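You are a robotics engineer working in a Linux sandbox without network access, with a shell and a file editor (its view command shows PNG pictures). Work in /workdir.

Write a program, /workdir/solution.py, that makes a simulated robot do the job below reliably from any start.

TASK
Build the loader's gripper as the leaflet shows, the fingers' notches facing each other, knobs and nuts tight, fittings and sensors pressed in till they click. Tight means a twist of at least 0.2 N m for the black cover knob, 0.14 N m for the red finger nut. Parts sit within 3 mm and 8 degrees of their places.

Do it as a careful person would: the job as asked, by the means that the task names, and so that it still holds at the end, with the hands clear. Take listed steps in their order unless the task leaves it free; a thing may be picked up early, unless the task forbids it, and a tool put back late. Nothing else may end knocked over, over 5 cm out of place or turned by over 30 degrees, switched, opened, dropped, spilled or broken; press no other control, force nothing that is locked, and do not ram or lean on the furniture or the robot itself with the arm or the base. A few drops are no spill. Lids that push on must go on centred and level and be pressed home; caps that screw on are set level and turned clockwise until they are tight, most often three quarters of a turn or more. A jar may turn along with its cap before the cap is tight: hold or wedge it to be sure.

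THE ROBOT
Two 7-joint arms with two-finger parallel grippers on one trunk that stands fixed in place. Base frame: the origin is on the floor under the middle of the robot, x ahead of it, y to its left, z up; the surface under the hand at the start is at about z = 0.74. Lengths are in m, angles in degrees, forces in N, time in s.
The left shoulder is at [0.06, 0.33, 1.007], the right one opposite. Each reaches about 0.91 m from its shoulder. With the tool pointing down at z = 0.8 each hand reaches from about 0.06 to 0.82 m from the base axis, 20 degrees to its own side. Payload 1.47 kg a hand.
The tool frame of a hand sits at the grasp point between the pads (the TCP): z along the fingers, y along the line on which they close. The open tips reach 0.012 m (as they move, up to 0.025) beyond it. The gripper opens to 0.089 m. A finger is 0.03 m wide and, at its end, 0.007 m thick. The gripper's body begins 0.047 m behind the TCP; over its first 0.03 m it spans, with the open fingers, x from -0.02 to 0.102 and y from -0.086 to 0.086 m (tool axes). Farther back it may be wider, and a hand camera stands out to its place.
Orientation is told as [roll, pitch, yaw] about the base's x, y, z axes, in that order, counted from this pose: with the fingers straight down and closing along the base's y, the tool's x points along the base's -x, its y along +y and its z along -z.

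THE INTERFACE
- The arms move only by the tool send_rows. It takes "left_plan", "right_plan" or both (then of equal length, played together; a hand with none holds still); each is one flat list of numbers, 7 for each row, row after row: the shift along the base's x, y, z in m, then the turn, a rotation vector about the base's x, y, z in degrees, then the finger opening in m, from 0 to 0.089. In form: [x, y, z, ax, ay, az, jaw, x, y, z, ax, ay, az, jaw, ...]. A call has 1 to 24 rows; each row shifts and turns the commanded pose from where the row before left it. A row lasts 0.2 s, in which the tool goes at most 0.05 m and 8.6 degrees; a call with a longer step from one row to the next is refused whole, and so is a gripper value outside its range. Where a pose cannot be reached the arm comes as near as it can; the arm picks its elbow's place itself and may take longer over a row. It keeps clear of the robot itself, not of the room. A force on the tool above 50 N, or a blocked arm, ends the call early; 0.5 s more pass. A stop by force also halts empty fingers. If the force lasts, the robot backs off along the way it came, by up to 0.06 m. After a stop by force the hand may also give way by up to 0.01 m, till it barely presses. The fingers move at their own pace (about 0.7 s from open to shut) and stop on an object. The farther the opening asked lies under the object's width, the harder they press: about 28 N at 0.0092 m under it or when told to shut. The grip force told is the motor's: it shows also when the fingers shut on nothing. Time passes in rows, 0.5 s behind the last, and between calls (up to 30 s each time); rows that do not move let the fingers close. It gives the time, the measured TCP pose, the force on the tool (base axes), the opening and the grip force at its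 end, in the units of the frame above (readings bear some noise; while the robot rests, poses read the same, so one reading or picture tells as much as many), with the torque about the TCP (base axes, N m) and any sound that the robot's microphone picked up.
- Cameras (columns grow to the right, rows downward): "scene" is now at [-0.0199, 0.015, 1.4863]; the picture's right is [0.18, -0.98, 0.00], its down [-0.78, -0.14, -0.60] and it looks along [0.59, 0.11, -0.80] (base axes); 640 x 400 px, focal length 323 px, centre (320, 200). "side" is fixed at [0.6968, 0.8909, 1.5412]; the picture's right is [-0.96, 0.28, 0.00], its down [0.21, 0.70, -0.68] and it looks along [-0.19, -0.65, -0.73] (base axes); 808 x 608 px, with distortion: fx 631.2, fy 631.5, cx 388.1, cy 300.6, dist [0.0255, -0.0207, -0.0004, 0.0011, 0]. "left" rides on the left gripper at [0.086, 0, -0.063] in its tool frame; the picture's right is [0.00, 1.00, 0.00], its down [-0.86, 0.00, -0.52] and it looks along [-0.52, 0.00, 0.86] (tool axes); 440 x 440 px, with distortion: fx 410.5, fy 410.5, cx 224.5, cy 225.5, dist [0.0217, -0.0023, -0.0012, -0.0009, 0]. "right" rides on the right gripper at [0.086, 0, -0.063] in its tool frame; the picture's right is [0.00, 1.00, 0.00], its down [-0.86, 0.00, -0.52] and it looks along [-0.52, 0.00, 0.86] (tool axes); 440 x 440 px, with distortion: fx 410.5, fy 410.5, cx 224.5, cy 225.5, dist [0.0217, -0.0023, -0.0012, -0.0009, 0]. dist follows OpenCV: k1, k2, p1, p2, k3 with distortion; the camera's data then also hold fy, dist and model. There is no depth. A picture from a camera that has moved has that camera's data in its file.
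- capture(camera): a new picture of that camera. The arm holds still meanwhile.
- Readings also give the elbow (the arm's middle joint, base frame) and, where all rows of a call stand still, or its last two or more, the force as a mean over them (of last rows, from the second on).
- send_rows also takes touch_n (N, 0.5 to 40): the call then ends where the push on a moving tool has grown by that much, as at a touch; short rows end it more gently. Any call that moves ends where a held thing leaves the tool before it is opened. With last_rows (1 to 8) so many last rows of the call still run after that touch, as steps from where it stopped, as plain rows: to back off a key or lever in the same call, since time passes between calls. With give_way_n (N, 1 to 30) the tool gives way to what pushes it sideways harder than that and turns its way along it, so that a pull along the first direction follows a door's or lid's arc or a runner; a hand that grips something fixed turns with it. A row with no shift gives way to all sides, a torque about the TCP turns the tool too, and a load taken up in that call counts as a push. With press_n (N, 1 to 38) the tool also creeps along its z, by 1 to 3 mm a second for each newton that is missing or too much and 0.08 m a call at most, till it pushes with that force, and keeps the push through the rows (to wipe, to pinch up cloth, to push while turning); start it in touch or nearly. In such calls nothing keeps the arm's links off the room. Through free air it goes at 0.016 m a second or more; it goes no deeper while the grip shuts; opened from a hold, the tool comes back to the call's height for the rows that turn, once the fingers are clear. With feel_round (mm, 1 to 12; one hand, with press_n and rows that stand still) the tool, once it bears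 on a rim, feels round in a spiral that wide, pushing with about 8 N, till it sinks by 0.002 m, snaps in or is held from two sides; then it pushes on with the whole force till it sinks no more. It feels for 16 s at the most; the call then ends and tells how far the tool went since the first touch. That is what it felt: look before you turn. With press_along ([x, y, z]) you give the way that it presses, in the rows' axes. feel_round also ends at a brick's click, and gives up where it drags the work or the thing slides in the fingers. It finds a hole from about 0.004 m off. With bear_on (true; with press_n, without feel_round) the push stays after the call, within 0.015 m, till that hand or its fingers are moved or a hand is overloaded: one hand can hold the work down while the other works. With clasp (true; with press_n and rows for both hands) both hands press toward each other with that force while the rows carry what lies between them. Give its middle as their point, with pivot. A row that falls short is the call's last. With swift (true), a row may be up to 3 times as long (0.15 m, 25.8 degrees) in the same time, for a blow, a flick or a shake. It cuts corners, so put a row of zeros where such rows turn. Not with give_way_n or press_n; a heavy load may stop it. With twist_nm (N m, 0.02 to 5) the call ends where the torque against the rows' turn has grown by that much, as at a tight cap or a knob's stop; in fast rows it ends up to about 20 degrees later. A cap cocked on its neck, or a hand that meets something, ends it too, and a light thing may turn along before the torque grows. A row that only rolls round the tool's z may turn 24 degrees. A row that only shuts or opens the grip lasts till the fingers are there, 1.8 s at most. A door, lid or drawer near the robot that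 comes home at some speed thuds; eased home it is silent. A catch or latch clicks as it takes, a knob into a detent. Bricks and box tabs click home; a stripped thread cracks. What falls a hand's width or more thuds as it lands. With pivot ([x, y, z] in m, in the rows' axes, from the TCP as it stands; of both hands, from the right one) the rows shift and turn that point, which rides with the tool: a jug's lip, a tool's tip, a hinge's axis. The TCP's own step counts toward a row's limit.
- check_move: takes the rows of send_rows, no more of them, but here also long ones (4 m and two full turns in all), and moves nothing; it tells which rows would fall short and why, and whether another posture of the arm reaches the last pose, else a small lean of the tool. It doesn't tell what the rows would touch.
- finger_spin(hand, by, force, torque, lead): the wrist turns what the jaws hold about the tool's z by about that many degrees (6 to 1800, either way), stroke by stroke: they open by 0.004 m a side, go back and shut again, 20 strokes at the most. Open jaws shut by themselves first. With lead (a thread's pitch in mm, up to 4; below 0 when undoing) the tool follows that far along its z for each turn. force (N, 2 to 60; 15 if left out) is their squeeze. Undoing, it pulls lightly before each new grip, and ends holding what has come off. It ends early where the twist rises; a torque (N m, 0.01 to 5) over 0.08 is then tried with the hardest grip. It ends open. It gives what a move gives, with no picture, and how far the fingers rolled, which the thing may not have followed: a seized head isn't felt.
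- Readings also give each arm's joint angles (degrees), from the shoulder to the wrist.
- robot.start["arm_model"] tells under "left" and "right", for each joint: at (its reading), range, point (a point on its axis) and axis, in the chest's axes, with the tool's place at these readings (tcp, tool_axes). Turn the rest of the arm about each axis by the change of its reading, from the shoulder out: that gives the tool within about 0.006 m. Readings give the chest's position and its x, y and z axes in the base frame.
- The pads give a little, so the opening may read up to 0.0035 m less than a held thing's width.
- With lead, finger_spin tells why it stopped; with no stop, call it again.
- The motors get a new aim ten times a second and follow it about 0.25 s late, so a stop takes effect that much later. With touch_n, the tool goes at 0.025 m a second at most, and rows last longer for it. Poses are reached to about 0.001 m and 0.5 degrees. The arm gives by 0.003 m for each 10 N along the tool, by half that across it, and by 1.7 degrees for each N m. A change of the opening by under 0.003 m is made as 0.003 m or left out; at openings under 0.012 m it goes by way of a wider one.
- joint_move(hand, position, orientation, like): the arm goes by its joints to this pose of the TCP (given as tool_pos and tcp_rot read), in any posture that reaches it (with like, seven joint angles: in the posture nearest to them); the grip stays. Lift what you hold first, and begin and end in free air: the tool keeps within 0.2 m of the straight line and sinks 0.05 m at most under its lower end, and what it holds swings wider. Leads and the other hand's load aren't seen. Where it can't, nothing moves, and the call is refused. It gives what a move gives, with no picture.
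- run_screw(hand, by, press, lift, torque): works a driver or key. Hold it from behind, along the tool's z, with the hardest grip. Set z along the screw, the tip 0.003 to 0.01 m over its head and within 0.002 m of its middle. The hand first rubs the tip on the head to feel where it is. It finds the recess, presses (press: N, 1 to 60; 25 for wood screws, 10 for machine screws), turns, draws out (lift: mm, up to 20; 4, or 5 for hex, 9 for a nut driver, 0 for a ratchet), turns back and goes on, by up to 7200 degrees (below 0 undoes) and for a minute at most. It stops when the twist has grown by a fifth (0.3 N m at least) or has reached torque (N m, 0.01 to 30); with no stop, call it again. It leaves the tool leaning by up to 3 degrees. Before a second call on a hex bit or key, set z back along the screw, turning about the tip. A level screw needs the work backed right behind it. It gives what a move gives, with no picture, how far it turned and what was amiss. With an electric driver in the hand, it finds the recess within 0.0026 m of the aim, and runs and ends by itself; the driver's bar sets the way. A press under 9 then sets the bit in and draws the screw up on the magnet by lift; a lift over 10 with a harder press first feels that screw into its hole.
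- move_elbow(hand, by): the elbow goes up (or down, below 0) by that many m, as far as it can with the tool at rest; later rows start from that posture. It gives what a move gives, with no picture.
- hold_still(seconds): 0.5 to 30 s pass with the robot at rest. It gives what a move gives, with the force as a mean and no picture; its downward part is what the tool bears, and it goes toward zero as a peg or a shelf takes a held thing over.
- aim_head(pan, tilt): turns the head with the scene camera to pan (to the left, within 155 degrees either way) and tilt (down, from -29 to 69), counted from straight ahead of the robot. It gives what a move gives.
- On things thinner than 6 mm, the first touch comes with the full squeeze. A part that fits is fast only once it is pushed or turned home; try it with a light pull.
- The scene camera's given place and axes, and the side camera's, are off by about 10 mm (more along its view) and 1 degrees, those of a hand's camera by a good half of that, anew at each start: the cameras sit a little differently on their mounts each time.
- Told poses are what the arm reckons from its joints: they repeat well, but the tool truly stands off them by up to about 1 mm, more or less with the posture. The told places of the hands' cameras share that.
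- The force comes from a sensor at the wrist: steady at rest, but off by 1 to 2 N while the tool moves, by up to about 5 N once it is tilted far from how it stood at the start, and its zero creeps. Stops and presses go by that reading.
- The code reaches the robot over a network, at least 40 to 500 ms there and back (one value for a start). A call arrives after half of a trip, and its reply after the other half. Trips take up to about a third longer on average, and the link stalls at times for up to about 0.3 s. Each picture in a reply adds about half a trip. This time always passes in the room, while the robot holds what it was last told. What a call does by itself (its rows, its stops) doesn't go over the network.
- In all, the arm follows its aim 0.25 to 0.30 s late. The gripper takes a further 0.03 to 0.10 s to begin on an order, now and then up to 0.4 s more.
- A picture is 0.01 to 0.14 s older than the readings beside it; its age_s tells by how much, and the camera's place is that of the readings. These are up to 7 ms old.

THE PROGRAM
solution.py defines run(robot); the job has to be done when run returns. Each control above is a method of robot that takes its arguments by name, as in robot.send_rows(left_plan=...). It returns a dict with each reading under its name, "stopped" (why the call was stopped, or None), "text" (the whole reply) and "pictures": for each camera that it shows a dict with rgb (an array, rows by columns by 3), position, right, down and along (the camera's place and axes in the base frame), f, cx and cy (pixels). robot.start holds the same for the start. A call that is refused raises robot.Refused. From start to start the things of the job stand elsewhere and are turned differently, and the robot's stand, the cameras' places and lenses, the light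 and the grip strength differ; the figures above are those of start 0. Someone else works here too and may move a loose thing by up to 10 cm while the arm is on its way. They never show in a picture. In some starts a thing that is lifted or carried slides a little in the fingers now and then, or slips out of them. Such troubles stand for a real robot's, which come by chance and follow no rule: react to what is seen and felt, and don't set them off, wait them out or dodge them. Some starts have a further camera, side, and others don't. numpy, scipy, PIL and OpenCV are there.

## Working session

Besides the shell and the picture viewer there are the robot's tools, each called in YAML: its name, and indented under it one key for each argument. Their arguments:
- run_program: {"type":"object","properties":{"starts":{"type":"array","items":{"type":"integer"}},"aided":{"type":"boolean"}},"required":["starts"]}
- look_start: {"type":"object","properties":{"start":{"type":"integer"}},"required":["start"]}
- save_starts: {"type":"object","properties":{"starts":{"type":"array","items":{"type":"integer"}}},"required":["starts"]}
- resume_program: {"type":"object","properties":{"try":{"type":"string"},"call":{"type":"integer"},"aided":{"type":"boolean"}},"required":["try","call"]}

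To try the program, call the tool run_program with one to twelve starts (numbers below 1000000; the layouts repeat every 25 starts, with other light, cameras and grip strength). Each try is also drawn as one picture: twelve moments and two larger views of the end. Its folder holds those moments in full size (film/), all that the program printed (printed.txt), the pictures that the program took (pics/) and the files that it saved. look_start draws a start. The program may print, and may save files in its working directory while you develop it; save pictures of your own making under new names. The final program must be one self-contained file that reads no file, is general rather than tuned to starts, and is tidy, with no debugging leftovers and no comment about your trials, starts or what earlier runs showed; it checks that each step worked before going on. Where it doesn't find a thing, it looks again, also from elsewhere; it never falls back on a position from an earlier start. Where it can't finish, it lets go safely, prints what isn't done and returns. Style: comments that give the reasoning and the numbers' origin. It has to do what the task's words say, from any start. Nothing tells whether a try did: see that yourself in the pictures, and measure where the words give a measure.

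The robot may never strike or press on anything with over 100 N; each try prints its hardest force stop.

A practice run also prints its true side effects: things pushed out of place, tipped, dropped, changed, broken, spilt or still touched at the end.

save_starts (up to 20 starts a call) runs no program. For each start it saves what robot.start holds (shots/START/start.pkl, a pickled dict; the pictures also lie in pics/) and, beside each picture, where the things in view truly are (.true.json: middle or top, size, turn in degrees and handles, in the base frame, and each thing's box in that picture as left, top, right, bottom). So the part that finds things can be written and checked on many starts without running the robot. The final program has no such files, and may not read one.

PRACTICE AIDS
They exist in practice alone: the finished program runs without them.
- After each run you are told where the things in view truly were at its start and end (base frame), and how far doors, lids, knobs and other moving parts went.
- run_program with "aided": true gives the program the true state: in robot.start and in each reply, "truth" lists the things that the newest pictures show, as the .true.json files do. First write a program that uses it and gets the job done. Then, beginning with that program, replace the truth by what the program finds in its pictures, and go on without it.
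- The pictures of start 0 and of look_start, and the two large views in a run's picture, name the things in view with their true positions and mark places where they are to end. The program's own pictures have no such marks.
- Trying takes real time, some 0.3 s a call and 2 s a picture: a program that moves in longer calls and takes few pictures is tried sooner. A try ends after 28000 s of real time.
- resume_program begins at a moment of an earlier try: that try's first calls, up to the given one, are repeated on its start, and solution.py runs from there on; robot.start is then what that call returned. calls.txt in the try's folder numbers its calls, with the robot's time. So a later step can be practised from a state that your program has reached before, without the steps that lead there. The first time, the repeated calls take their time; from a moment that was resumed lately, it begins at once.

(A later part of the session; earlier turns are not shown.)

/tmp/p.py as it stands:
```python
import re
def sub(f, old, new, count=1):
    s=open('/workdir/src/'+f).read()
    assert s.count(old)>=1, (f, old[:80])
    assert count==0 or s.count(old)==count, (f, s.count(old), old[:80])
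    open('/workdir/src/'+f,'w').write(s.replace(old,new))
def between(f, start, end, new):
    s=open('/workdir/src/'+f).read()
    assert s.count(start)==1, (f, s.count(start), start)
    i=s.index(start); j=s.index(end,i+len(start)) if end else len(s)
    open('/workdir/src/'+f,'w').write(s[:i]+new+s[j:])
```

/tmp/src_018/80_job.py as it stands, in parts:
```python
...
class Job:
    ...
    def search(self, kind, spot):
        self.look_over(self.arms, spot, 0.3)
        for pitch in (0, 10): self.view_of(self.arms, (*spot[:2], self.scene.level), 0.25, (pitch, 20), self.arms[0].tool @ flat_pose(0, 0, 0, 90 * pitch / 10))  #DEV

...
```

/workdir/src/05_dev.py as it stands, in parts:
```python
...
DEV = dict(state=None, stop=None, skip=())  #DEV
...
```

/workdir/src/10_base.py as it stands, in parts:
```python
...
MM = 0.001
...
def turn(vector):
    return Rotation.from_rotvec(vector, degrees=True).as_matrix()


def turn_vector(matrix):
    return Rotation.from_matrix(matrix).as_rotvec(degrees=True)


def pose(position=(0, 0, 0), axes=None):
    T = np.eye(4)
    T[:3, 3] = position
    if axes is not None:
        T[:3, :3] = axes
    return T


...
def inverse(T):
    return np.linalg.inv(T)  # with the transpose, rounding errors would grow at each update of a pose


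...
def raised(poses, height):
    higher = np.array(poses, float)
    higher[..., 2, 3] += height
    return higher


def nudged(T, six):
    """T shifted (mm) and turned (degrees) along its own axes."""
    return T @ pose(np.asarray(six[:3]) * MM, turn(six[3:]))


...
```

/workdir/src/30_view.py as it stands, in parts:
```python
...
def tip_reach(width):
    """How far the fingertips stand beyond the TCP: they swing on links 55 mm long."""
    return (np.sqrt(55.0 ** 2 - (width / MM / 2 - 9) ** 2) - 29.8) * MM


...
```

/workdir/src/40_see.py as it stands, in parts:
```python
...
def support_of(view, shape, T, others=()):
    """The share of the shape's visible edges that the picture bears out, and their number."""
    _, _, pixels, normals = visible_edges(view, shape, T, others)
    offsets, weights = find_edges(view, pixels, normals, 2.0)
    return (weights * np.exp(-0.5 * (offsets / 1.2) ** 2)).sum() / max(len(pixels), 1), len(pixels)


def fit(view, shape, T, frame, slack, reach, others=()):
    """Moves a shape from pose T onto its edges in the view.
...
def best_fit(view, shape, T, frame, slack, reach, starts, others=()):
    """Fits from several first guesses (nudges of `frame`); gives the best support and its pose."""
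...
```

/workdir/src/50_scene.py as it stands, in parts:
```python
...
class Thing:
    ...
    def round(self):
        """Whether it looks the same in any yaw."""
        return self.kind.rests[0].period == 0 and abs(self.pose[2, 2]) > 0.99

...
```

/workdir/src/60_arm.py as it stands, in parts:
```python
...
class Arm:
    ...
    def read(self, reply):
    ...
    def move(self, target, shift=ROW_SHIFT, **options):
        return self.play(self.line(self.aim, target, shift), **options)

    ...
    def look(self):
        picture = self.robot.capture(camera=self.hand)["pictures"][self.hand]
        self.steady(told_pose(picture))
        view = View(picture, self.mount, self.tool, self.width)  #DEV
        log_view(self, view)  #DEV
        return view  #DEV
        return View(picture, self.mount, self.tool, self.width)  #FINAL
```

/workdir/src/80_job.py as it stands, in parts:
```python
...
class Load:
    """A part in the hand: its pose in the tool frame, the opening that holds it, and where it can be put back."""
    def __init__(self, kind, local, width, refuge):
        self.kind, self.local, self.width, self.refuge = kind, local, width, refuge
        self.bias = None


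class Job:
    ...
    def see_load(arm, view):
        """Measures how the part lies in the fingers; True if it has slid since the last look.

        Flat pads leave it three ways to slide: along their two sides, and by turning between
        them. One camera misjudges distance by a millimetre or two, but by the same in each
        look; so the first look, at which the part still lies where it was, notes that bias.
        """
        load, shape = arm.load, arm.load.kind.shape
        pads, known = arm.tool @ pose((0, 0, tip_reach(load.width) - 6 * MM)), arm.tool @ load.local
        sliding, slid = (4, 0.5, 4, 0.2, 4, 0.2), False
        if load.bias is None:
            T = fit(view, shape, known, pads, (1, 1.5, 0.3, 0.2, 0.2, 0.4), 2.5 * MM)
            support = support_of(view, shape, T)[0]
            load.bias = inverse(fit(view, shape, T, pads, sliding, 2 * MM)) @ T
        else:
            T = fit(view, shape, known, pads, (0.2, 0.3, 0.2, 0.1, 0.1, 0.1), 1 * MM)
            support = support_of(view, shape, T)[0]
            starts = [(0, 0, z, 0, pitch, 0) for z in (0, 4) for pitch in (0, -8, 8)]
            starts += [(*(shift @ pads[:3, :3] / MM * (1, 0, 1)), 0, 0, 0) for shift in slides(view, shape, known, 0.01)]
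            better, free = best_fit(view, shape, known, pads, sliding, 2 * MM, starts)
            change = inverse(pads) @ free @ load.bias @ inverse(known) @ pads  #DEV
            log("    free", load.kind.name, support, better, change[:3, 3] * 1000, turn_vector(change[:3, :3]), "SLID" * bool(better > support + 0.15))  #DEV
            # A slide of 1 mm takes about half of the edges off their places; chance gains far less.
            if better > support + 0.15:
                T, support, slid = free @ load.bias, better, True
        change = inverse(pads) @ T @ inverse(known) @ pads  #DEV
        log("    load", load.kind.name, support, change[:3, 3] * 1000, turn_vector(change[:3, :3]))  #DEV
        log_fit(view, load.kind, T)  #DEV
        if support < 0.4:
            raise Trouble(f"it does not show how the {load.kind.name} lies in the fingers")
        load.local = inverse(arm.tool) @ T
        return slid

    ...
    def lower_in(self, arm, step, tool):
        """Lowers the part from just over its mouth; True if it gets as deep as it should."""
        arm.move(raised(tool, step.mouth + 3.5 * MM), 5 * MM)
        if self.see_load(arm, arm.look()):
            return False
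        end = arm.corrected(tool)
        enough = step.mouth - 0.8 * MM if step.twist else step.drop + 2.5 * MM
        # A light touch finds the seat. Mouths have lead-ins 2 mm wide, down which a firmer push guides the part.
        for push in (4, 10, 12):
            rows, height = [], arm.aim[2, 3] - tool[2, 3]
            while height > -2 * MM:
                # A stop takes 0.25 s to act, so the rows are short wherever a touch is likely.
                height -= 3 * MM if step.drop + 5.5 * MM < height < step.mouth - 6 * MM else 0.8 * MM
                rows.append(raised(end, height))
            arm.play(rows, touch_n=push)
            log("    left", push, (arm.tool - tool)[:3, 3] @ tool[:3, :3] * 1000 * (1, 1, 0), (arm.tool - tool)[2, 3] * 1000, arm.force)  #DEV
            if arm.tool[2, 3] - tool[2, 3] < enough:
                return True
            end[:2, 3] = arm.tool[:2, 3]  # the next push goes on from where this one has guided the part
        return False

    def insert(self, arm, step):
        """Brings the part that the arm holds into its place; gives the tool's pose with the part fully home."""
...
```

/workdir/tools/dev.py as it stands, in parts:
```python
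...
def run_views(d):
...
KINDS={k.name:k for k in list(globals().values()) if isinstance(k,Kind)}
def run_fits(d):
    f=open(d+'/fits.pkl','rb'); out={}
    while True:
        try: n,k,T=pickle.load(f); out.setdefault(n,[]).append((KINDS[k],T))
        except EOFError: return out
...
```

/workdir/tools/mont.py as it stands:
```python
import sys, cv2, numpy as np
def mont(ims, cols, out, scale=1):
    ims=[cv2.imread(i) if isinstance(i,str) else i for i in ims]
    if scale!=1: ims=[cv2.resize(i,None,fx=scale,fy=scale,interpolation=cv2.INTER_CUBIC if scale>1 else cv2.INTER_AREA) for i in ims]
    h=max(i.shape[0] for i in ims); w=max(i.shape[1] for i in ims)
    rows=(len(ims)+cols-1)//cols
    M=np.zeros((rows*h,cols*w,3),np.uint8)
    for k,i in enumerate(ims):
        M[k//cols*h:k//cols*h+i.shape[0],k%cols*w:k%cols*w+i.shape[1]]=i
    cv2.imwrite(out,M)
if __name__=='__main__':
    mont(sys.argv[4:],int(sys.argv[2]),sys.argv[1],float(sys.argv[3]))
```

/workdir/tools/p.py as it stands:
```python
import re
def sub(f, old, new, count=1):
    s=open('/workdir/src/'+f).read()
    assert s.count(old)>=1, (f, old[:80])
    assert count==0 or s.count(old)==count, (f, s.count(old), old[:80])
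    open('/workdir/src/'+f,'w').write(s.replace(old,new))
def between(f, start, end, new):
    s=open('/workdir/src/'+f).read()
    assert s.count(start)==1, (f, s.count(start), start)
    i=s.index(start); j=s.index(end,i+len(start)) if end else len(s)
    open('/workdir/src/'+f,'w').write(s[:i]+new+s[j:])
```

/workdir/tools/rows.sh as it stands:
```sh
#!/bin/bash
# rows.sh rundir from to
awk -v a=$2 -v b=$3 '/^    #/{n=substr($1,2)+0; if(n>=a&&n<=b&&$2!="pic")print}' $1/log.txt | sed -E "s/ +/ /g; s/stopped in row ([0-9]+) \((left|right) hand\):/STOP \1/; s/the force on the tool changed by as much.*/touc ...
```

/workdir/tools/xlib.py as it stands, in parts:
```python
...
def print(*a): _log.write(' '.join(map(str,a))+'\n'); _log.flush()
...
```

```bash
cd /workdir && sed -n 1,95p src/40_see.py; cat tools/dev.py
```

```text
def edge_slopes(view, points, normals, frame):
    """Pixels that each edge point moves along its normal, per mm and degree that `frame` moves."""
    pixels = view.project(points)
    moved = [view.project(apply(nudged(frame, 0.01 * step) @ inverse(frame), points)) for step in np.eye(6)]
    return ((np.array(moved) - pixels) * normals).sum(2).T / 0.01


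def robust_step(slopes, offsets, weights, reach, so_far, slack):
    """One least-squares step that discounts stray edges and stays within about `slack` of the guess."""
    free = slack > 0
    slopes = slopes * free
    prior = np.diag(1 / np.where(free, slack, 1.0) ** 2)
    step = np.zeros(len(slack))
    # Neighbouring points err alike, so all together count as 40 that are good to a pixel.
    weights = weights * min(1.0, 40 / max(weights.sum(), 1.0))
    for _ in range(6):
        w = weights / (1 + ((offsets - slopes @ step) / (0.35 * reach)) ** 2)
        step = np.linalg.solve(slopes.T @ (slopes * w[:, None]) + prior, slopes.T @ (w * offsets) - prior @ so_far)
    return step


def support_of(view, shape, T, others=()):
    """The share of the shape's visible edges that the picture bears out, and their number."""
    _, _, pixels, normals = visible_edges(view, shape, T, others)
    offsets, weights = find_edges(view, pixels, normals, 2.0)
    return (weights * np.exp(-0.5 * (offsets / 1.2) ** 2)).sum() / max(len(pixels), 1), len(pixels)


def fit(view, shape, T, frame, slack, reach, others=()):
    """Moves a shape from pose T onto its edges in the view.

    `slack` tells how far it may be off, in mm along and degrees about the axes
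    of `frame`; `reach` is how far (m) edges are first searched for.
    """
    six, local = np.zeros(6), inverse(frame) @ T
    first = reach * view.focal[0] / np.linalg.norm(frame[:3, 3] - view.eye)
    for reach in np.r_[np.geomspace(max(first, 2.0), 2.0, 5), 1.5, 1.5]:
        _, points, pixels, normals = visible_edges(view, shape, T, others)
        slopes = edge_slopes(view, apply(T, points), normals, nudged(frame, six))
        six += robust_step(slopes, *find_edges(view, pixels, normals, reach), reach, six, np.array(slack, float))
        T = nudged(frame, six) @ local
    return T


def slides(view, shape, T, reach, depths=(0,)):
    """The few shifts, up to `reach` across the line of sight and by one of the `depths`
    along it, that lay most of a shape's edges on edges."""
    found = []
    for depth in depths:
        moved = shifted(T, depth * view.pose[:3, 2])
        _, points, pixels, normals = visible_edges(view, shape, moved)
        if len(points):
            pixel = (apply(moved, points.mean(0)) - view.eye) @ view.pose[:3, 2] / view.focal[0]
            n = int(np.ceil(reach / pixel))
            layers = np.pad(view.contrast, ((0, 0), (n, n), (n, n)))
            score = sum(layers[k, v:v + 2 * n + 1, u:u + 2 * n + 1]
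                        for k, (u, v) in zip(facing(normals), np.round(pixels).astype(int))) / len(points)
            found += [(score[v, u], view.pose[:3, :3] @ ((u - n) * pixel, (v - n) * pixel, depth))
                      for v, u in np.argwhere(score == ndimage.maximum_filter(score, 5))]
    return [shift for _, shift in sorted(found, key=lambda entry: -entry[0])[:3]]


def best_fit(view, shape, T, frame, slack, reach, starts, others=()):
    """Fits from several first guesses (nudges of `frame`); gives the best support and its pose."""
    fits = []
    for six in starts:
        moved = nudged(frame, six)
        found = fit(view, shape, moved @ inverse(frame) @ T, moved, slack, reach, others)
        fits.append((support_of(view, shape, found, others)[0], found))
    best = max(support for support, _ in fits)
    return next(entry for entry in fits if entry[0] > best - 0.02)  # among equals, the earlier guess


# --------------------------------------------------------------------------
# Finding things by colour and outline
# --------------------------------------------------------------------------

def colour_masks(rgb):
    """Sorts pixels by colour. Logarithms, taken relative to the green mat, cancel the
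    brightness and colour cast of the camera."""
    red, green, blue = np.moveaxis(np.log(cv2.GaussianBlur(rgb.astype(np.float32), (0, 0), 0.7) + 6), -1, 0)
    u, v = red - green, blue - green
    mat = (u + v < -0.2) & (np.abs(u - v) < 0.4) & (green > 3.6)
    if mat.sum() < 500:
        raise Trouble("the mat is out of sight")
    for _ in range(2):
        u0, v0 = np.median(u[mat]), np.median(v[mat])
        mat = np.hypot(u - u0, v - v0) < 0.13
    shade = green - np.median(green[mat])
    u, v = u - u0 - 0.23, v - v0 - 0.17  # grey lies this far from the mat's green
    depth, hue = np.hypot(u, v), np.degrees(np.arctan2(v, u))
    grey = (depth < 0.17) & ~mat
    return {
import glob, json, sys, os, pickle, time
for _f in sorted(glob.glob('/workdir/src/*.py')): exec(compile(''.join('\n' if l.rstrip().endswith('#FINAL') else l for l in open(_f)),_f,'exec'),globals())
sys.path.insert(0,'/workdir/tools')
from mont import mont
np.set_printoptions(precision=3,suppress=True,linewidth=200)
def loadpic(p):
    d=json.load(open(p[:-4]+'.json')); d['rgb']=cv2.imread(p)[:,:,::-1].copy(); return d
def draw(view,items,k=2,crop=None):
    im=cv2.resize(view.rgb[:,:,::-1],None,fx=k,fy=k,interpolation=cv2.INTER_CUBIC); al=[]
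    for shape,T,*o in items:
        px=visible_edges(view,shape,T,*o)[2]; al.append(px)
        for u in px: cv2.circle(im,tuple(np.round(((u+.5)*k-.5)*8).astype(int)),6,(255,0,255),-1,cv2.LINE_AA,3)
    if crop:
        c=((np.concatenate(al).min(0)+np.concatenate(al).max(0))/2*k).astype(int)
        im=cv2.getRectSubPix(im,(crop,crop),(float(c[0]),float(c[1])))
    return im
def measure(views,make,dims,T,free=(0,1,5),fixed=(),mount=None,reaches=(8,6,4,3,2,1.5,1.5,1.5),intr=False,others=(),quiet=False):
    """joint fit of dims, pose and (optionally) the mount"""
    names=[k for k in dims if k not in fixed]; dims=dict(dims); counts=[]; oc=Shape.count
    def build(d,rec):
        it=iter(counts)
        if rec: counts.clear()
        def cnt(self,l):
            if rec: counts.append(oc(self,l)); return counts[-1]
            return next(it)
        Shape.count=cnt; s=make(type('D',(),d)); Shape.count=oc; return s
    for reach in reaches:
        s0=build(dims,1); ds=[build({**dims,k:dims[k]+.01},0) for k in names]; Js=[];rs=[];ws=[]
        for v in views:
            if mount is not None: v.pose=v.told@mount
            seen,P,px,n=visible_edges(v,s0,T,others); off,w=find_edges(v,px,n,reach); eye=apply(inverse(T),v.eye); cols=[]
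            for s in ds: cols.append(v.project(apply(T,s.edges(eye)[0][seen])))
            for i in free: cols.append(v.project(apply(nudged(T,np.eye(6)[i]*.01),P)))
            if mount is not None:
                for i in range(6): cols.append(v.project(apply(T,P),nudged(v.pose,np.eye(6)[i]*.01)))
                if intr: cols.append(px+(px-v.centre)*1e-4)
            Js.append(np.array([((c-px)*n).sum(1)*100 for c in cols]).T); rs.append(off); ws.append(w)
        J=np.concatenate(Js);r=np.concatenate(rs);w0=np.concatenate(ws); x=np.zeros(J.shape[1])
        for it in range(8):
            w=w0/(1+((r-J@x)/(reach*.3))**2); x=np.linalg.solve(J.T@(J*w[:,None])+.3*np.eye(len(x)),J.T@(w*r))
        for k,d in zip(names,x): dims[k]+=d
        six=np.zeros(6); six[list(free)]=x[len(names):len(names)+len(free)]; T=nudged(T,six)
        if mount is not None:
            mount=nudged(mount,x[len(names)+len(free):][:6])
            if intr:
                for v in views: v.focal=v.focal*(1+x[-1]*.01)
    if not quiet:
        print({k:round(float(v),2) for k,v in dims.items()}); print('pose',T[:3,3]*1000,round(yaw_of(T),2),'rms',np.sqrt((w*(r-J@x)**2).sum()/w.sum()).round(2))
        if mount is not None: print('mount',mount[:3,3]*1000,turn_vector(mount[:3,:3]),views[0].focal)
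    return dims,T,mount,build(dims,1)
def fingers_open(v):
    m=np.zeros((440,440),np.uint8); cv2.fillPoly(m,[np.array([[0,295],[45,295],[75,380],[60,440],[0,440]]),np.array([[440,295],[400,295],[368,380],[385,440],[440,440]])],1); v.blocked=m>0; return v
def run_views(d):
    out=[]; f=open(d+'/views.pkl','rb'); recs=[]
    while True:
        try: recs.append(pickle.load(f))
        except EOFError: break
    files=sorted([p for p in glob.glob(d+'/pics/*.png') if ('_left' in p or '_right' in p) and '/000_' not in p],key=lambda p:int(os.path.basename(p).split('_')[0]))
    for r,p in zip(recs,files[len(files)-len(recs):] if len(files)>len(recs) else files):
        v=View(loadpic(p),r['mount'],r['tool'],r['width']); v.rec=r; v.file=p; v.number=r['n']; out.append(v)
    return out
PAL=dict(mat=(0,90,0),grey=(128,128,128),light=(255,255,255),dark=(60,0,60),wood=(60,110,150),red=(0,0,255),orange=(0,128,255),brass=(0,255,255),blue=(255,80,0))
def labels(m):
    im=np.zeros(m['mat'].shape+(3,),np.uint8)
    for k,c in PAL.items(): im[m[k]]=c
    return im
def load_state(f):
    st=pickle.loads(__import__('zlib').decompress(open(f,'rb').read())); kinds={k.name:k for k in globals().values() if isinstance(k,Kind)}
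    sc=Scene(st['things'][0][1]); sc.relief=st['relief']/1000
    for name,T,merit,fixed,i in st['things'][1:]:
        t=Thing(kinds[name],T,merit); t.fixed=fixed; t.step=i; sc.things.append(t)
    return sc,st
NAMES={'brass pinion':'pinion','slotted cover':'cover','rack slide':'rack','blue riser block':'riser','notched finger':'notched finger','black cover knob':'knob','red finger nut':'nut','brass air fitting':'fitting','orange jaw sensor':'sensor'}
KINDS={k.name:k for k in list(globals().values()) if isinstance(k,Kind)}
def run_fits(d):
    f=open(d+'/fits.pkl','rb'); out={}
    while True:
        try: n,k,T=pickle.load(f); out.setdefault(n,[]).append((KINDS[k],T))
        except EOFError: return out
def show(d,nums,cols=3,k=1.0,out='v/a.png',plain=False):
    vs={v.number:v for v in run_views(d) if v.number in nums}; F=run_fits(d); ims=[]
    for n in nums:
        fs=[] if plain else F.get(n,[])
        im=draw(vs[n],[(a.shape,T,[(b.shape,U) for b,U in fs if b is not a]) for a,T in fs],k) if fs else cv2.resize(vs[n].rgb[:,:,::-1],None,fx=k,fy=k,interpolation=cv2.INTER_CUBIC)
        cv2.putText(im,str(n),(4,16),0,.6,(0,255,255),1); ims.append(im)
    while len(ims)%cols: ims.append(ims[0]*0)
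    cv2.imwrite(out,np.vstack([np.hstack(ims[i:i+cols]) for i in range(0,len(ims),cols)]))
```

```bash
cd /workdir && cat > /tmp/e.py <<'EOF'
exec(open('/workdir/tools/p.py').read())
between('80_job.py', '''        """Measures how the part lies in the fingers; True if it has slid since the last look.
''', '''        change = inverse(pads) @ T @ inverse(known) @ pads  #DEV
        log("    load"''', '''        """Measures how the part lies in the fingers; True if it has slid since the last look.

        Between flat pads it can slide along their two sides, and turn. One camera misjudges
        distance by millimetres, so it cannot tell the two sides apart; but a part's weight and
        the pushes on it are upright. So it is free to the side only as far as the hand has pitched.
        """
        load, shape = arm.load, arm.load.kind.shape
        pads, known = arm.tool @ pose((0, 0, tip_reach(load.width) - 6 * MM)), arm.tool @ load.local
        lean, slid = np.degrees(np.arctan2(-arm.tool[2, 0], -arm.tool[2, 2])), False
        if load.lean is None:  # the first look, with the part still on the mat
            T = fit(view, shape, known, pads, (1, 1.5, 0.3, 0.2, 0.2, 0.4), 2.5 * MM)
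            support, load.lean = support_of(view, shape, T)[0], lean
        else:
            T = fit(view, shape, known, pads, (0.2, 0.3, 0.2, 0.1, 0.1, 0.1), 1 * MM)
            support = support_of(view, shape, T)[0]
            upright = nudged(pads, (0, 0, 0, 0, (lean + load.lean) / 2, 0))
            slack = (0.15 + abs(lean - load.lean) / 60, 0.5, 4, 0.2, 4, 0.2)
            starts = [(0, 0, z, 0, pitch, 0) for z in (0, 3, -3, 6) for pitch in (0, -7, 7)]
            better, free = best_fit(view, shape, known, upright, slack, 2 * MM, starts)
            change = inverse(pads) @ free @ inverse(known) @ pads  #DEV
            log("    free", load.kind.name, support, better, change[:3, 3] * 1000, turn_vector(change[:3, :3]), "SLID" * bool(better > support + 0.15))  #DEV
            # A slide of 1 mm takes about half of the edges off their places; chance gains far less.
            if better > support + 0.15:
                T, support, slid = free, better, True
''')
sub('80_job.py', '        self.bias = None\n', '        self.lean = None  # of the hand at the first look\n')
sub('80_job.py', '        self.bias = None\n' if False else 'self.kind, self.local, self.width, self.refuge = kind, local, width, refuge', 'self.kind, self.local, self.width, self.refuge = kind, local, width, refuge')
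EOF
cp -r src /tmp/src_025 && python3 /tmp/e.py && cat > tools/load_test.py <<'EOF'
# replays see_load over the held-part views of runs
exec(open('/workdir/tools/dev.py').read())
import re, types
only='-a' not in sys.argv
def log(*a): pass
def log_fit(*a): pass
for d in [a for a in sys.argv[1:] if a[0]!='-']:
    lines=open(d+'/log.txt').read().splitlines(); seqs=[]; n=None
    for i,l in enumerate(lines):
        m=re.match(r'    #(\d+) pic',l)
        if m: n=int(m[1])
        elif l.startswith('    load '):
            if not lines[i-1].startswith('    free'): seqs.append([])
            seqs[-1].append(('look',n,'SLID' in lines[i-1],float(re.search(r' (0[\d.]*) \[',l)[1]),l[9:].split(' 0')[0]))
        elif l.startswith('    left ') and seqs: seqs[-1].append(('push',l.split()[1],float(l.split(']')[1].split()[0])))
    seqs=[s for s in seqs if not only or any(e[0]=='look' and e[2] for e in s)]
    if not seqs: continue
    vs={v.number:v for v in run_views(d)}; F=run_fits(d)
    for s in seqs:
        kind=KINDS[s[0][4]]; v=vs[s[0][1]]; T=F[v.number][0][1]; first=inverse(v.tool)@T
        arm=types.SimpleNamespace(tool=v.tool,load=Load(kind,first,v.width,None)); arm.load.lean=np.degrees(np.arctan2(-v.tool[2,0],-v.tool[2,2]))
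        out=[]; dz=0; anyslid=False
        for e in s[1:]:
            if e[0]=='push':
                if e[1]=='4': out.append(f'push {e[2]:.1f}->{e[2]+dz:.1f}')
                continue
            v=vs[e[1]]; arm.tool=v.tool; old=F[v.number][0][1]
            try: slid=Job.see_load(arm,v)
            except Trouble as t: out.append('TROUBLE'); continue
            new=v.tool@arm.load.local; dz=(new-old)[2,3]*1000; pads=pose((0,0,tip_reach(v.width)-6*MM))
            c=inverse(pads)@arm.load.local@inverse(first)@pads; anyslid|=slid
            if slid or e[2]: out.append(f"{'S' if slid else '-'}{'s' if e[2] else '-'}({c[0,3]*1e3:.1f},{c[2,3]*1e3:.1f},{turn_vector(c[:3,:3])[1]:.0f}d {support_of(v,kind.shape,new)[0]:.2f}/{e[3]:.2f})")
        if only or anyslid or 'TROUBLE' in out: print(d[-12:],kind.name,s[0][1],f'lean {arm.load.lean:.0f}',' '.join(out)[:330],flush=True)
EOF
time python3 tools/load_test.py runs/021_start81 runs/021_start82 runs/021_start98 runs/025_start{100,104,108,82,99}
```

```text
/021_start81 rack 76 lean 0 Ss(-0.0,0.7,-3d 0.84/0.84) push 10.8->10.4
/021_start81 rack 109 lean -0 Ss(-0.0,3.4,-3d 0.81/0.82) push -0.8->-0.1
/021_start81 cover 145 lean 0 Ss(-0.0,3.6,0d 0.89/0.89) push 1.2->1.2
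/021_start81 knob 248 lean -0 Ss(0.0,2.9,-0d 0.70/0.72) push 10.0->8.4 Ss(0.1,4.1,1d 0.68/0.70) push 8.6->6.1 Ss(0.3,6.1,3d 0.65/0.69) push 10.7->7.1 push 9.5->5.9 S-(0.6,6.7,6d 0.67/0.56) push 9.3->5.4 Ss(0.7,8.1,5d 0.65/0.67) push 9.0->5.0
/021_start82 rack 105 lean 0 Ss(0.0,2.7,-3d 0.80/0.81) push 0.8->0.2
/021_start98 cover 172 lean -0 Ss(-0.0,2.7,0d 0.90/0.90) push -0.2->-0.2
/021_start98 nut 570 lean 0 Ss(0.0,2.5,-0d 0.72/0.75) push 14.0->9.7 push 14.0->9.9 push 13.7->9.5 push 13.5->9.3 push 13.7->9.6 push 13.8->9.6
025_start100 knob 161 lean -0 push 8.5->8.5 Ss(-0.1,1.6,0d 0.70/0.72) push 9.0->8.0 Ss(0.0,5.6,1d 0.67/0.66) Ss(0.1,7.3,2d 0.68/0.69) Ss(0.1,13.0,1d 0.50/0.55) push 10.8->3.5
025_start100 riser 466 lean -0 -s(-0.1,-0.0,0d 0.72/0.89) -s(-0.1,-0.0,0d 0.75/0.88) -s(-0.1,0.0,0d 0.76/0.90) -s(-0.2,0.1,0d 0.76/0.88) -s(-0.2,0.1,0d 0.77/0.90) -s(-0.2,0.1,0d 0.78/0.88) -s(-0.2,0.1,0d 0.78/0.91) -s(-0.3,0.2,0d 0.74/0.86) -s(-0.3,0.2,0d 0.77/0.89) -s(-0.3,0.2,0d 0.78/0.88) -s(-0.4,0.2,0d 0.77/0.90) -s(-0.4,0.3,0d 0.76/0.87)
025_start104 rack 120 lean 0 Ss(0.0,3.5,-3d 0.76/0.77) push -0.4->-0.8
025_start108 notched finger 501 lean -0 Ss(-0.0,2.4,-3d 0.88/0.88) push -0.0->-0.4
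/025_start82 rack 81 lean -0 Ss(0.0,4.0,4d 0.71/0.69) push 0.5->0.5
/025_start82 knob 237 lean -0 Ss(-0.0,2.3,-0d 0.69/0.69) -s(-0.0,2.3,-0d 0.69/0.69) -s(-0.0,2.3,-0d 0.68/0.69) -s(-0.0,2.3,-0d 0.69/0.69) -s(-0.0,2.3,-0d 0.68/0.67) -s(-0.0,2.3,-0d 0.68/0.68) -s(-0.0,2.3,-0d 0.68/0.68) -s(-0.0,2.3,-0d 0.69/0.69) -s(-0.0,2.3,-0d 0.69/0.69) -s(-0.0,2.3,-0d 0.69/0.69) -s(0.0,2.3,-0d 0.70/0.68) -s(-0.0,2.2,-0d 0.68/0.68)
/025_start82 knob 384 lean -0 Ss(0.0,3.3,0d 0.65/0.64) push 9.0->7.8 Ss(0.1,5.1,1d 0.64/0.65) push 9.9->7.6 Ss(0.4,7.4,3d 0.59/0.61) push 12.9->8.9 push 10.2->6.2 Ss(0.7,8.4,5d 0.58/0.60) push 12.8->8.7 push 11.4->7.3
/025_start99 riser 462 lean -0 push 22.9->22.9 Ss(-0.0,-2.2,0d 0.83/0.91) push -0.3->-0.4
/025_start99 notched finger 541 lean 0 Ss(0.0,2.2,-3d 0.89/0.90) push 0.2->-0.1
/025_start99 nut 697 lean 0 Ss(0.0,3.2,-0d 0.72/0.73) push 8.4->8.3
/025_start99 sensor 943 lean -60 Ss(0.6,-2.0,11d 0.78/0.77) push 11.9->11.8 push 12.3->12.1 -s(0.6,-2.2,11d 0.74/0.82) push 2.7->2.7
real	0m25.355s
user	0m23.741s
sys	0m0.852s
```

```bash
cd /workdir && bash tools/rows.sh runs/025_start100 166 186 170; python3 - <<'EOF'
import glob,re,numpy as np
H={}
for d in sorted(glob.glob('/workdir/runs/02[15]_start*')):
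    step=None; first=True
    for l in open(d+'/log.txt'):
        if l.startswith('STEP'): step=l.split(' at ')[0].split()[-1]; first=True; slid=False
        elif 'SLID' in l: slid=True
        elif l.startswith('    left 4') and first and not slid:
            H.setdefault(step,[]).append(float(l.split(']')[1].split()[0])); first=False
for k in ('knob','nut'): print(k,np.sort(H[k]).round(1))
for k in H: print(k,np.percentile(H[k],(0,10,50,90,100)).round(1))
EOF
```

```text
 #166 t=250.3 l joints [8. 24. 0. 101. 0. 54. -45.] [621.8 248.1 868.7] [0.4, 0.1, 127.5] e [0.3 0.6 0.6] F [0.3 0. -0.1] Mz 0 w 0.0269 j7=-44 
 #167 t=251.3 l 2 [621.8 247.4 846.8] [0.3, 0.1, 127.5] e [0.3 -0.1 0.3] F [0.3 -0.2 0. ] Mz 0 w 0.0269 j7=-44 
 #169 t=252.5 l 1 [620.9 248.1 840.3] [0.3, 0.1, 127.5] e [0.4 0.3 0.1] F [0.2 -0.2 -0.4] Mz 0 w 0.0269 j7=-44 
 #170 t=253.4 l 1 [620.9 248.3 836.1] [0.3, 0.1, 127.5] e [0.4 0.5 0.4] F [0.3 0.1 -0.2] Mz 0 w 0.0269 j7=-44 
 #172 t=256.5 l 19 {'touch_n': 4} [620.8 247.9 831.5] [0.3, 0.1, 127.5] e [0.6 0.5 11. ] F [1.1 0.2 0.2] Mz 0.03 w 0.0269 j7=-44 STOP 11 touch
 #173 t=258.7 l 14 {'touch_n': 10} [620.8 247.9 831.4] [0.3, 0.0, 127.0] e [0. 0. 11.1] F [0.8 0. 0.4] Mz 0.02 w 0.0269 j7=-44 STOP 8 touch
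 #174 t=261.3 l 14 {'touch_n': 12} [620.8 247.9 831.4] [0.1, 0.1, 127.1] e [0. 0. 11.2] F [0.3 -0.2 1.1] Mz 0.02 w 0.0269 j7=-44 STOP 10 touch
 #175 t=263.1 l 1 [620.4 247.7 844.7] [0.0, -0.2, 127.0] e [-0.4 -0.2 -1.5] F [0.2 -0.1 0. ] Mz 0 w 0.0269 j7=-44 
 #177 t=264.3 l 1 [619.3 248.6 839.4] [0.2, -1.0, 127.1] e [-0.6 -0. -1.4] F [0.2 -0.2 0.3] Mz 0 w 0.0269 j7=-43 
 #178 t=265.2 l 1 [619.4 248.4 835.2] [0.2, -1.0, 127.1] e [-0.5 -0.2 -1.1] F [0.2 -0.3 0. ] Mz 0 w 0.0269 j7=-43 
 #180 t=267.2 l 19 {'touch_n': 4} [620.4 248.1 832.6] [0.1, -0.9, 127.1] e [0.1 -0.7 11.5] F [1. 0.1 0.5] Mz -0.01 w 0.0269 j7=-43 STOP 5 touch
 #181 t=269.7 l 14 {'touch_n': 10} [620.4 248.1 832.5] [0.1, -0.9, 127.2] e [0. 0. 11.1] F [1. -0.1 0.5] Mz 0.03 w 0.0269 j7=-43 STOP 10 touch
 #182 t=272.4 l 14 {'touch_n': 12} [620.4 248.1 832.5] [0.0, -0.9, 127.2] e [0. 0. 11.2] F [1.3 -0.1 0.5] Mz 0.03 w 0.0269 j7=-43 STOP 10 touch
 #183 t=273.3 l 1 [619.8 249. 834.8] [0.2, -1.0, 127.7] e [-0.6 0.9 -12. ] F [14. -1. -19.9] Mz -0.01 w 0.0269 j7=-43 
 #185 t=274.5 l 1 [619.7 249.1 836. ] [0.3, -2.4, 127.5] e [2.8 -2.9 -6.6] F [17.8 -4.6 -15.9] Mz 0.01 w 0.0269 j7=-42 
 #186 t=275.3 l 1 [619.6 249.2 836.1] [0.2, -2.4, 127.5] e [2.7 -2.8 -2. ] F [13.7 -4. -7.9] Mz 0.03 w 0.0269 j7=-42 
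knob [7.2 7.2 7.3 7.3 7.3 7.3 7.4 7.4 7.4 7.5 7.5 7.5 7.5 7.5 7.6 7.6 7.6 7.6
 7.6 7.6 7.7 7.7 7.7 7.7 7.7 7.7 7.7 7.8 7.8 7.8 7.8 7.8 7.8 7.8 7.8 7.9
 7.9 7.9 8.  8.  8.2 8.2 8.2 8.5]
nut [5.4 5.5 5.5 5.6 5.6 5.7 5.8 5.8 5.8 5.8 5.8 5.9 5.9 5.9 6.  6.  6.  6.
 6.1 6.1 6.1 6.1 6.1 6.1 6.1 6.2 6.2 6.2 6.2 6.2 6.2 6.3 6.3 6.3 6.3 6.3
 6.3 6.4 6.4 6.6 6.6 6.6 6.7 7.6]
pinion [-0.7 -0.5 -0.3 -0.1  0.1]
rack [-0.7 -0.5 -0.1  0.4 11.6]
cover [ 0.1  0.4  1.8 13.  17.1]
knob [7.2 7.3 7.7 8.  8.5]
riser [-0.8 -0.6 22.2 23.2 23.3]
finger [-1.2 -0.4 -0.  10.7 11.4]
nut [5.4 5.6 6.1 6.5 7.6]
fitting [ 1.7  2.   2.5  9.6 10.4]
sensor [ 1.4  1.4  1.8 10.3 12.6]
```

```bash
cd /workdir && (python3 tools/load_test.py -a runs/025_start{77,98,101,103,105} runs/021_start{75,76,78} > /tmp/a.txt 2>&1 &  python3 tools/load_test.py -a runs/025_start{106,108,109,104,100} runs/021_start{90,95,96} > /tmp/b.txt 2>&1; wait); cat /tmp/a.txt /tmp/b.txt | cut -c1-200; grep -n -B12 "fell short" runs/025_start77/log.txt | cut -c1-230 | grep -v seen; grep -n -B6 "no clear way" runs/025_start106/log.txt | cut -c1-200| grep -v seen
```

```text
025_start108 notched finger 501 lean -0 Ss(-0.0,2.4,-3d 0.88/0.88) push -0.0->-0.4
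025_start104 rack 120 lean 0 Ss(0.0,3.5,-3d 0.76/0.77) push -0.4->-0.8
025_start100 knob 161 lean -0 push 8.5->8.5 Ss(-0.1,1.6,0d 0.70/0.72) push 9.0->8.0 Ss(0.0,5.6,1d 0.67/0.66) Ss(0.1,7.3,2d 0.68/0.69) Ss(0.1,13.0,1d 0.50/0.55) push 10.8->3.5
942-    #661 pic left
945-  plan left 10.26 60 [0.5693 0.0755 0.758 ] 0.0308
946-    #662 t=1088.6 l 1  [ 389.7 -223.5  862. ] [0.0, 31.1, 105.2] e [ 0.7 -0.3  0.5] F [0.1 3.8 0.9] Mz -0.09 w 0.0307 [ 46  26  14 113  15  12 -32]
947-    #663 t=1089.9 l joints [ 51.  35.  11. 105.   3.  19.  -8.] [ 357.4 -248.   804.5] [6.2, 21.5, 116.4] e [ 0.1 -0.1 -0.1] F [0.4 3.  0.8] Mz -0.06 w 0.0307 [ 52  35  11 105   4  19  -9]
948-    #664 t=1091.8 l joints [ 62.  41.   7.  88. -19.  47.  40.] [ 334.7 -255.3  804.7] [-5.4, 9.4, 140.5] e [-0.5 -0.1  0.1] F [0.2 1.6 1.4] Mz -0.06 w 0.0307 [ 62  41   7  88 -19  47  40]
949-    #665 t=1093.3 l joints [ 70.  48.   3.  76. -36.  63.  76.] [ 353.8 -251.8  804.6] [-18.9, 22.9, 160.7] e [-0.4  0.1  0. ] F [0.  1.6 0.5] Mz -0.12 w 0.0307 [ 70  48   3  76 -36  64  75]
950-joint_move refused left [ 0.3743 -0.2592  0.802 ] [-16.6425  46.255  178.5719] [ 76.3833  57.2907  -0.0264  66.6075 -50.8827  73.1633 105.3538] it found no way there; nothing moved
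951-    #667 t=1095.5 l 4  [ 374.1 -259.9  802.7] [-16.5, 46.4, 178.8] e [-0.2 -0.7  0.7] F [-0.1  2.   0.7] Mz -0.22 w 0.0307 [ 66  59  19  65 -66  81 109]
952-joint_move refused left [ 0.3803 -0.269   0.7977] [   0.       60.     -160.9171] [ 80.      64.3799  -1.9662  59.9877 -59.0644  78.7582 123.3202] it found no way there; nothing moved
953-    #669 t=1096.5 l 3  [ 373.9 -259.6  802.4] [-16.6, 46.3, 178.6] e [-6.4  9.4  4.7] F [-0.2  2.2  0.9] Mz -0.25 w 0.0307 [ 66  59  19  66 -66  81 109] left hand out of reach, approached as far as the arm can: row 1 (row 1: t
954:TROUBLE the left arm fell short 
980-    #690 t=1086.9 r joints [ 51.   1.  -8. 150.  77.   2. -92.] [412.5 -85.4 824.5] [5.8, 27.8, -119.5] e [-0.5  0.4 -0.2] F [ 0.2  0.1 -0.6] Mz 0.02 w 0.0888 [ 35   1   8 150  76   2 -91]
981-    #691 t=1088.0 r joints [ 51.  -9.  -9. 155.  61.   9. -76.] [389.2 -64.8 861.5] [0.1, 30.9, -120.0] e [-0.4  0.4 -0. ] F [-0.3 -0.3  0.3] Mz 0 w 0.0888 [ 50  -9  -8 155  60   9 -76]
982-    #692 pic right
985-  plan right 8.114 60 [0.5697 0.0244 0.758 ] 0.0308
986:TROUBLE there is no clear way 
--
1013-    #715 t=1120.9 r joints [ 22.   6.  11. 146. -52.   8.  57.] [412.1 -50.5 809.1] [3.4, 22.3, -151.6] e [-0.2  0.2  0.5] F [ 0.4 -0.1  0.1] Mz 0.01 w 0.0888 [ 23   6  11 147 -51   9  55]
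1014-    #716 t=1122.0 r joints [ 15. -10.  21. 158. -46.  -0.  52.] [374.6 -50.1 861.7] [0.0, 30.8, -150.1] e [ 0.1 -0.   0.2] F [-0.1  0.2 -0.5] Mz -0.02 w 0.0888 [ 16 -10  20 159 -44   0  50]
1015-    #717 pic right
1018-  plan right 8.199 60 [0.5697 0.0244 0.758 ] 0.0308
1019:TROUBLE there is no clear way 
```

```bash
cd /workdir && cat > /tmp/e.py <<'EOF'
exec(open('/workdir/tools/p.py').read())
sub('80_job.py', 'enough = step.mouth - 0.8 * MM if step.twist', 'enough = step.mouth - 0.6 * MM if step.twist')
sub('80_job.py', '''            end[:2, 3] = arm.tool[:2, 3]  # the next push goes on from where this one has guided the part
        return False
''', '''            end[:2, 3] = arm.tool[:2, 3]  # the next push goes on from where this one has guided the part
        # A knob or nut that resists a light pull has caught its thread after all.
        return bool(step.twist) and arm.move(raised(arm.aim, 3 * MM), 0.6 * MM, touch_n=4)
''')
EOF
python3 /tmp/e.py; sed -n '960,1050p' runs/025_start106/log.txt | grep -v seen | cut -c1-175 | sed -E 's/ +/ /g; s/e \[[^]]*\] F \[[^]]*\] Mz [-0-9.]+//' | head -70; cat tools/plan_test.py | head -40
```

```text
 #671 pic right
 pregrasp fitting 0.6973 [0.0298 0.3762 0. ] 0.555
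 #672 t=1061.2 r 2 [ 815.1 -101.9 782.9] [0.1, 40.1, 156.4]  w 0.0459 [ 33 65 -20 62 -25 31 71]
 #673 t=1063.2 r 7 {'touch_n': 5} [ 814.9 -101.5 770.4] [0.1, 40.1, 156.4]  w 0.0459 [ 33 67 -20 61 -25 30 72]
 #674 t=1064.5 r 1 [ 815.9 -101.2 773.9] [-0.1, 40.4, 156.3]  w 0.0165 [ 33 67 -20 61 -25 30 72]
 #675 t=1065.5 r 2 [ 814.4 -102.1 803.6] [0.1, 40.0, 156.4]  w 0.0135 [ 33 63 -20 63 -25 32 70]
 #676 t=1066.8 r joints [ 24. 47. -7. 86. -26. 21. 49.] [ 760. -121.6 806.4] [0.7, 31.0, 172.4]  w 0.0135 [ 24 47 -8 
 #677 t=1068.2 r joints [ 13. 36. 6. 106. -27. 11. 33.] [ 684.5 -101.4 806.6] [-2.7, 28.0, -172.0]  w 0.0135 [ 14 36 5 106 -
 #678 t=1069.4 r joints [ -0. 26. 22. 117. -25. 11. 22.] [633.7 -84.5 856. ] [-4.7, 28.9, -162.3]  w 0.0135 [ 0 25 22 11
 #679 t=1070.5 r joints [-14. 22. 37. 128. -27. 4. 14.] [578.4 -66.5 855.7] [-6.1, 31.2, -152.4]  w 0.0135 [-13 22 36 1
 #680 t=1071.6 r joints [ -9. 24. 30. 135. -36. -8. 16.] [532.2 -54.6 817.4] [-5.7, 33.5, -144.3]  w 0.0135 [ -8 23 30 1
 #681 t=1072.6 r joints [ -4. 21. 25. 146. -38. -20. 8.] [469.3 -44.7 804.5] [-4.4, 37.2, -132.8]  w 0.0135 [ -8 22 29 1
 #682 t=1073.7 r joints [ -2. 18. 26. 157. -36. -30. -4.] [402.6 -41.7 803.4] [0.0, 40.4, -120.1]  w 0.0135 [ -2 18 26 157
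 #683 t=1074.5 r 1 [402.8 -41. 791.8] [-0.1, 40.4, -120.0]  w 0.0135 [ 0 21 24 156 -32 -32 -7]
 #684 t=1077.7 r 18 {'touch_n': 3} [402.5 -41. 777.4] [-0.1, 40.4, -120.1]  w 0.0135 [ 3 24 22 156 -29 -35 -11] stopped in row
 #685 t=1078.7 r 1 [402.6 -41. 777.5] [0.0, 40.4, -120.1]  w 0.0207 [ 3 24 22 156 -29 -35 -11]
 #686 t=1079.9 r 3 [402.8 -41.7 817.2] [0.1, 40.4, -120.1]  w 0.0207 [ -6 15 28 156 -40 -28 2]
 #687 t=1081.5 r 1 [402.8 -41.4 817. ] [0.0, 40.4, -120.1]  w 0.0888 [ -6 15 28 156 -41 -28 2]
 #688 t=1083.4 r joints [ 17. 5. 17. 156. 15. -11. -41.] [ 449.4 -103.4 818. ] [15.0, 25.7, -117.8]  w 0.0888 [ 26 5 
 #689 t=1085.8 r joints [ 37. 5. 6. 148. 79. -3. -95.] [432. -98.8 817.8] [10.9, 26.2, -118.8]  w 0.0888 [ 35 5 8 148 
 #690 t=1086.9 r joints [ 51. 1. -8. 150. 77. 2. -92.] [412.5 -85.4 824.5] [5.8, 27.8, -119.5]  w 0.0888 [ 35 1 8 150
 #691 t=1088.0 r joints [ 51. -9. -9. 155. 61. 9. -76.] [389.2 -64.8 861.5] [0.1, 30.9, -120.0]  w 0.0888 [ 50 -9 -8 155 6
 #692 pic right
 plan right 8.114 60 [0.5697 0.0244 0.758 ] 0.0308
TROUBLE there is no clear way 
 #693 t=1090.5 l joints [-28. -44. -7. 148. 15. 50. -41.] [ 380.6 499.4 1061.7] [-0.1, 30.8, 180.0]  w 0.0888 [-27 -44 -8 14
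 #694 t=1091.7 r 3 [389.3 -65.7 900.9] [0.1, 30.8, -119.9]  w 0.0888 [ 41 -16 -2 156 42 15 -59]
 #695 t=1092.6 r joints [ 41. -16. -2. 156. 42. 15. -59.] [389.6 -65.6 900.9] [0.0, 30.9, -120.0]  w 0.0888 [ 42 -16 -2 156 
 #696 t=1095.2 r joints [ 46. -14. -5. 156. 44. 12. -60.] [390. -59.9 891.7] [0.0, 30.9, -120.0]  w 0.0888 [ 44 -14 -3 155 4
 #697 t=1096.2 r 2 [388.8 -59.2 861.7] [0.0, 31.0, -119.9]  w 0.0888 [ 51 -8 -8 154 61 9 -76]
 #698 pic right
 relocate right 8.254 0 0 [ 0.4094 -0.0239 0.7482] [ 0.41 -0.03 0.7482] 0
 #699 t=1099.5 r 1 [388.7 -59.5 861.5] [0.0, 30.9, -119.9]  w 0.0309 [ 51 -8 -8 154 61 8 -75]
 #700 t=1100.7 r joints [ 46. 9. -2. 143. 43. 16. -59.] [391.4 -15.5 799.8] [-5.0, 19.3, -118.7]  w 0.0309 [ 45 9 -1 14
 #701 t=1102.2 r joints [ 42. 12. -1. 134. 9. 30. -26.] [399.5 -21.3 797.1] [-2.7, 5.0, -119.5]  w 0.0309 [ 41 12 0 134 8 
 #702 t=1103.2 r joints [ 41. 14. 0. 131. 0. 35. -19.] [405.9 -29.4 796.6] [-0.1, 0.0, -120.5]  w 0.0309 [ 43 14 -2 131 
 #703 pic right
 pregrasp fitting 0.6784 [ 0.3209 -0.1898 0. ] -0.3108
 #704 t=1104.4 r 2 [406. -29.5 779.1] [-0.1, -0.1, -121.0]  w 0.0309 [ 43 16 -2 131 1 33 -19]
 #705 t=1106.5 r 7 {'touch_n': 5} [406.1 -29.7 767.3] [-0.1, 0.0, -121.0]  w 0.0309 [ 43 18 -2 131 1 31 -19]
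 #706 t=1107.5 r 1 [406.1 -29.7 767.4] [-0.1, 0.0, -121.0]  w 0.0189 [ 43 18 -2 131 1 31 -19]
 #707 t=1108.6 r 2 [406.1 -29.7 796.7] [-0.1, -0.1, -121.0]  w 0.0189 [ 43 14 -2 131 1 35 -19]
 #708 t=1110.0 r joints [ 41. 13. 0. 132. 0. 35. 11.] [404.1 -33.2 797.7] [-0.1, 0.0, -150.0]  w 0.0189 [ 39 13 1 13
 #709 t=1110.8 r 1 [404.3 -33.1 786. ] [-0.1, 0.0, -150.1]  w 0.0189 [ 39 15 1 132 0 33 11]
 #710 t=1114.4 r 18 {'touch_n': 3} [404.1 -32.9 767.4] [-0.1, 0.0, -150.1]  w 0.0189 [ 39 18 1 132 -1 30 11] stopped in row
 #711 t=1115.4 r 1 [404.1 -32.9 767.3] [-0.1, 0.0, -150.1]  w 0.0264 [ 39 18 1 132 -1 30 11]
 #712 t=1116.7 r 3 [404.2 -33.3 807.1] [-0.1, 0.0, -150.1]  w 0.0264 [ 39 12 2 132 0 37 11]
 #713 t=1118.2 r 1 [404.1 -33.2 807.1] [-0.1, 0.0, -150.1]  w 0.0888 [ 39 12 2 131 0 37 11]
 #714 t=1119.5 r joints [ 31. 8. 8. 142. -21. 19. 30.] [419.5 -48.7 807.2] [3.8, 13.5, -151.7]  w 0.0888 [ 31 8 7 142 -
 #715 t=1120.9 r joints [ 22. 6. 11. 146. -52. 8. 57.] [412.1 -50.5 809.1] [3.4, 22.3, -151.6]  w 0.0888 [ 23 6 11 147
 #716 t=1122.0 r joints [ 15. -10. 21. 158. -46. -0. 52.] [374.6 -50.1 861.7] [0.0, 30.8, -150.1]  w 0.0888 [ 16 -10 20 15
 #717 pic right
 plan right 8.199 60 [0.5697 0.0244 0.758 ] 0.0308
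TROUBLE there is no clear way 
 #718 t=1123.7 l joints [-27. -44. -8. 148. 15. 51. -41.] [ 380.6 499.4 1061.6] [-0.1, 30.8, 180.0]  w 0.0888 [-27 -44 -8 148
 #719 t=1124.9 r 3 [374.1 -50.4 901.2] [0.0, 30.8, -150.1]  w 0.0888 [ 35 -18 5 159 -26 9 35]
 #720 t=1125.8 r joints [ 35. -18. 5. 159. -26. 9. 35.] [374.2 -50.2 901.7] [0.0, 30.8, -150.1]  w 0.0888 [ 35 -18 5 159 -2
 #721 t=1129.1 r joints [ 3. -20. 1. 161. -10. 12. 2.] [ 467.2 -298.2 900.7] [5.8, 27.3, -167.5]  w 0.0888 [ 4 -20 0 
 #722 t=1130.2 r joints [ -3. -22. -4. 162. 0. 13. -13.] [ 455.6 -371.6 901.1] [5.0, 26.4, -172.3]  w 0.0888 [ -2 -22 -4
 #723 t=1131.6 r joints [-16. -37. -6. 156. 9. 36. -29.] [ 420.4 -450.4 990.1] [2.4, 27.7, -177.4]  w 0.0888 [-16 -37 -6 156 
 #724 t=1132.8 r joints [-28. -44. -7. 148. 15. 51. -42.] [ 379.5 -500.4 1061.8] [-0.1, 31.0, -180.0]  w 0.0888 [-28 -44 -8 1
 #725 t=1134.3 l joints [-12. -33. -7. 154. 0. 35. -16.] [430.5 445.5 974.6] [-2.8, 23.6, -178.3]  w 0.0888 [-12 -33 -7 154 
 #726 t=1135.7 l joints [ -3. -18. -4. 156. -15. 20. 8.] [465.5 383.4 899.6] [-6.4, 22.1, -178.8]  w 0.0888 [ -4 -18 -4 156 -
 #727 t=1136.8 l joints [ -4. -10. -1. 156. -29. 13. 24.] [477.9 351. 864.3] [-7.7, 22.9, -179.7]  w 0.0888 [ -4 -10 0 156 -
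 #728 t=1138.5 l joints [ 23. -3. -1. 146. -56. 19. 69.] [481.4 160.6 861.5] [-8.4, 28.5, 173.0]  w 0.0888 [ 19 -3 3 146 -5
 #729 t=1139.9 l joints [ 50. -0. -0. 144. -59. 20. 89.] [368.7 -19.1 861.8] [-0.1, 31.2, 165.0]  w 0.0888 [ 32 -1 18 144 -
 #730 pic left
 relocate left 8.359 0 1.207e-06 [ 0.4101 -0.0285 0.7482] [ 0.41 -0.03 0.7482] 0
 #731 t=1143.2 l 1 [370.1 -18.6 861.7] [0.0, 31.1, 165.1]  w 0.0303 [ 32 0 18 144 -59 20 89]
 #732 t=1144.3 l joints [ 38. 14. 9. 135. -49. 22. 94.] [398.3 -18.8 799.6] [3.2, 21.0, -176.3]  w 0.0303 [ 38 14 9 135
exec(open('/workdir/tools/dev.py').read())
class FakeArm:
    def __init__(s,hand,kin):
        s.hand=hand; s.kinematics=Kinematics.__new__(Kinematics); vars(s.kinematics).update(kin)
def setup(f):
    sc,st=load_state(f); arms=[FakeArm(h,a['kin']) for h,a in zip(HANDS,st['arms'])]
    steps=leaflet_steps()
    for t in sc.things[1:]:
        if t.step>=0: steps[t.step].thing=t
    return sc,arms,steps
def describe(plan,thing):
    if not plan.arm: return 'NONE'
    tool=thing.pose@plan.grasp.taking
    return f"{plan.arm.hand} final={plan.final} shove={plan.shoves} cost={plan.cost:.1f} tilt={tilt_of(tool):.0f} yaw={yaw_of(tool):.0f} open={plan.grasp.opening*1000:.0f} tool={(tool[:3,3]*1000).round()} goal={(apply(plan.goal,thing.kind.middle)*1000).round()} tipped={thing.kind.tipped_by(plan.goal[2,:3]):.0f} endtilt={tilt_of(plan.goal@plan.grasp.local):.0f}"
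def hunts(d):
    out=[]; f=open(d+'/hunts.pkl','rb')
    while True:
        try: out.append(pickle.load(f))
        except EOFError: return out
def hmap(h,c,r=0.15,k=2,level=0.74):
    i,j=cells_of(np.array(c)); n=int(r/CELL)
    im=np.clip((h[max(i-n,0):i+n,max(j-n,0):j+n]-level)*2500,0,255).astype(np.uint8)[::-1,::-1]
    return cv2.resize(cv2.applyColorMap(im,cv2.COLORMAP_JET),None,fx=k,fy=k,interpolation=cv2.INTER_NEAREST)
```

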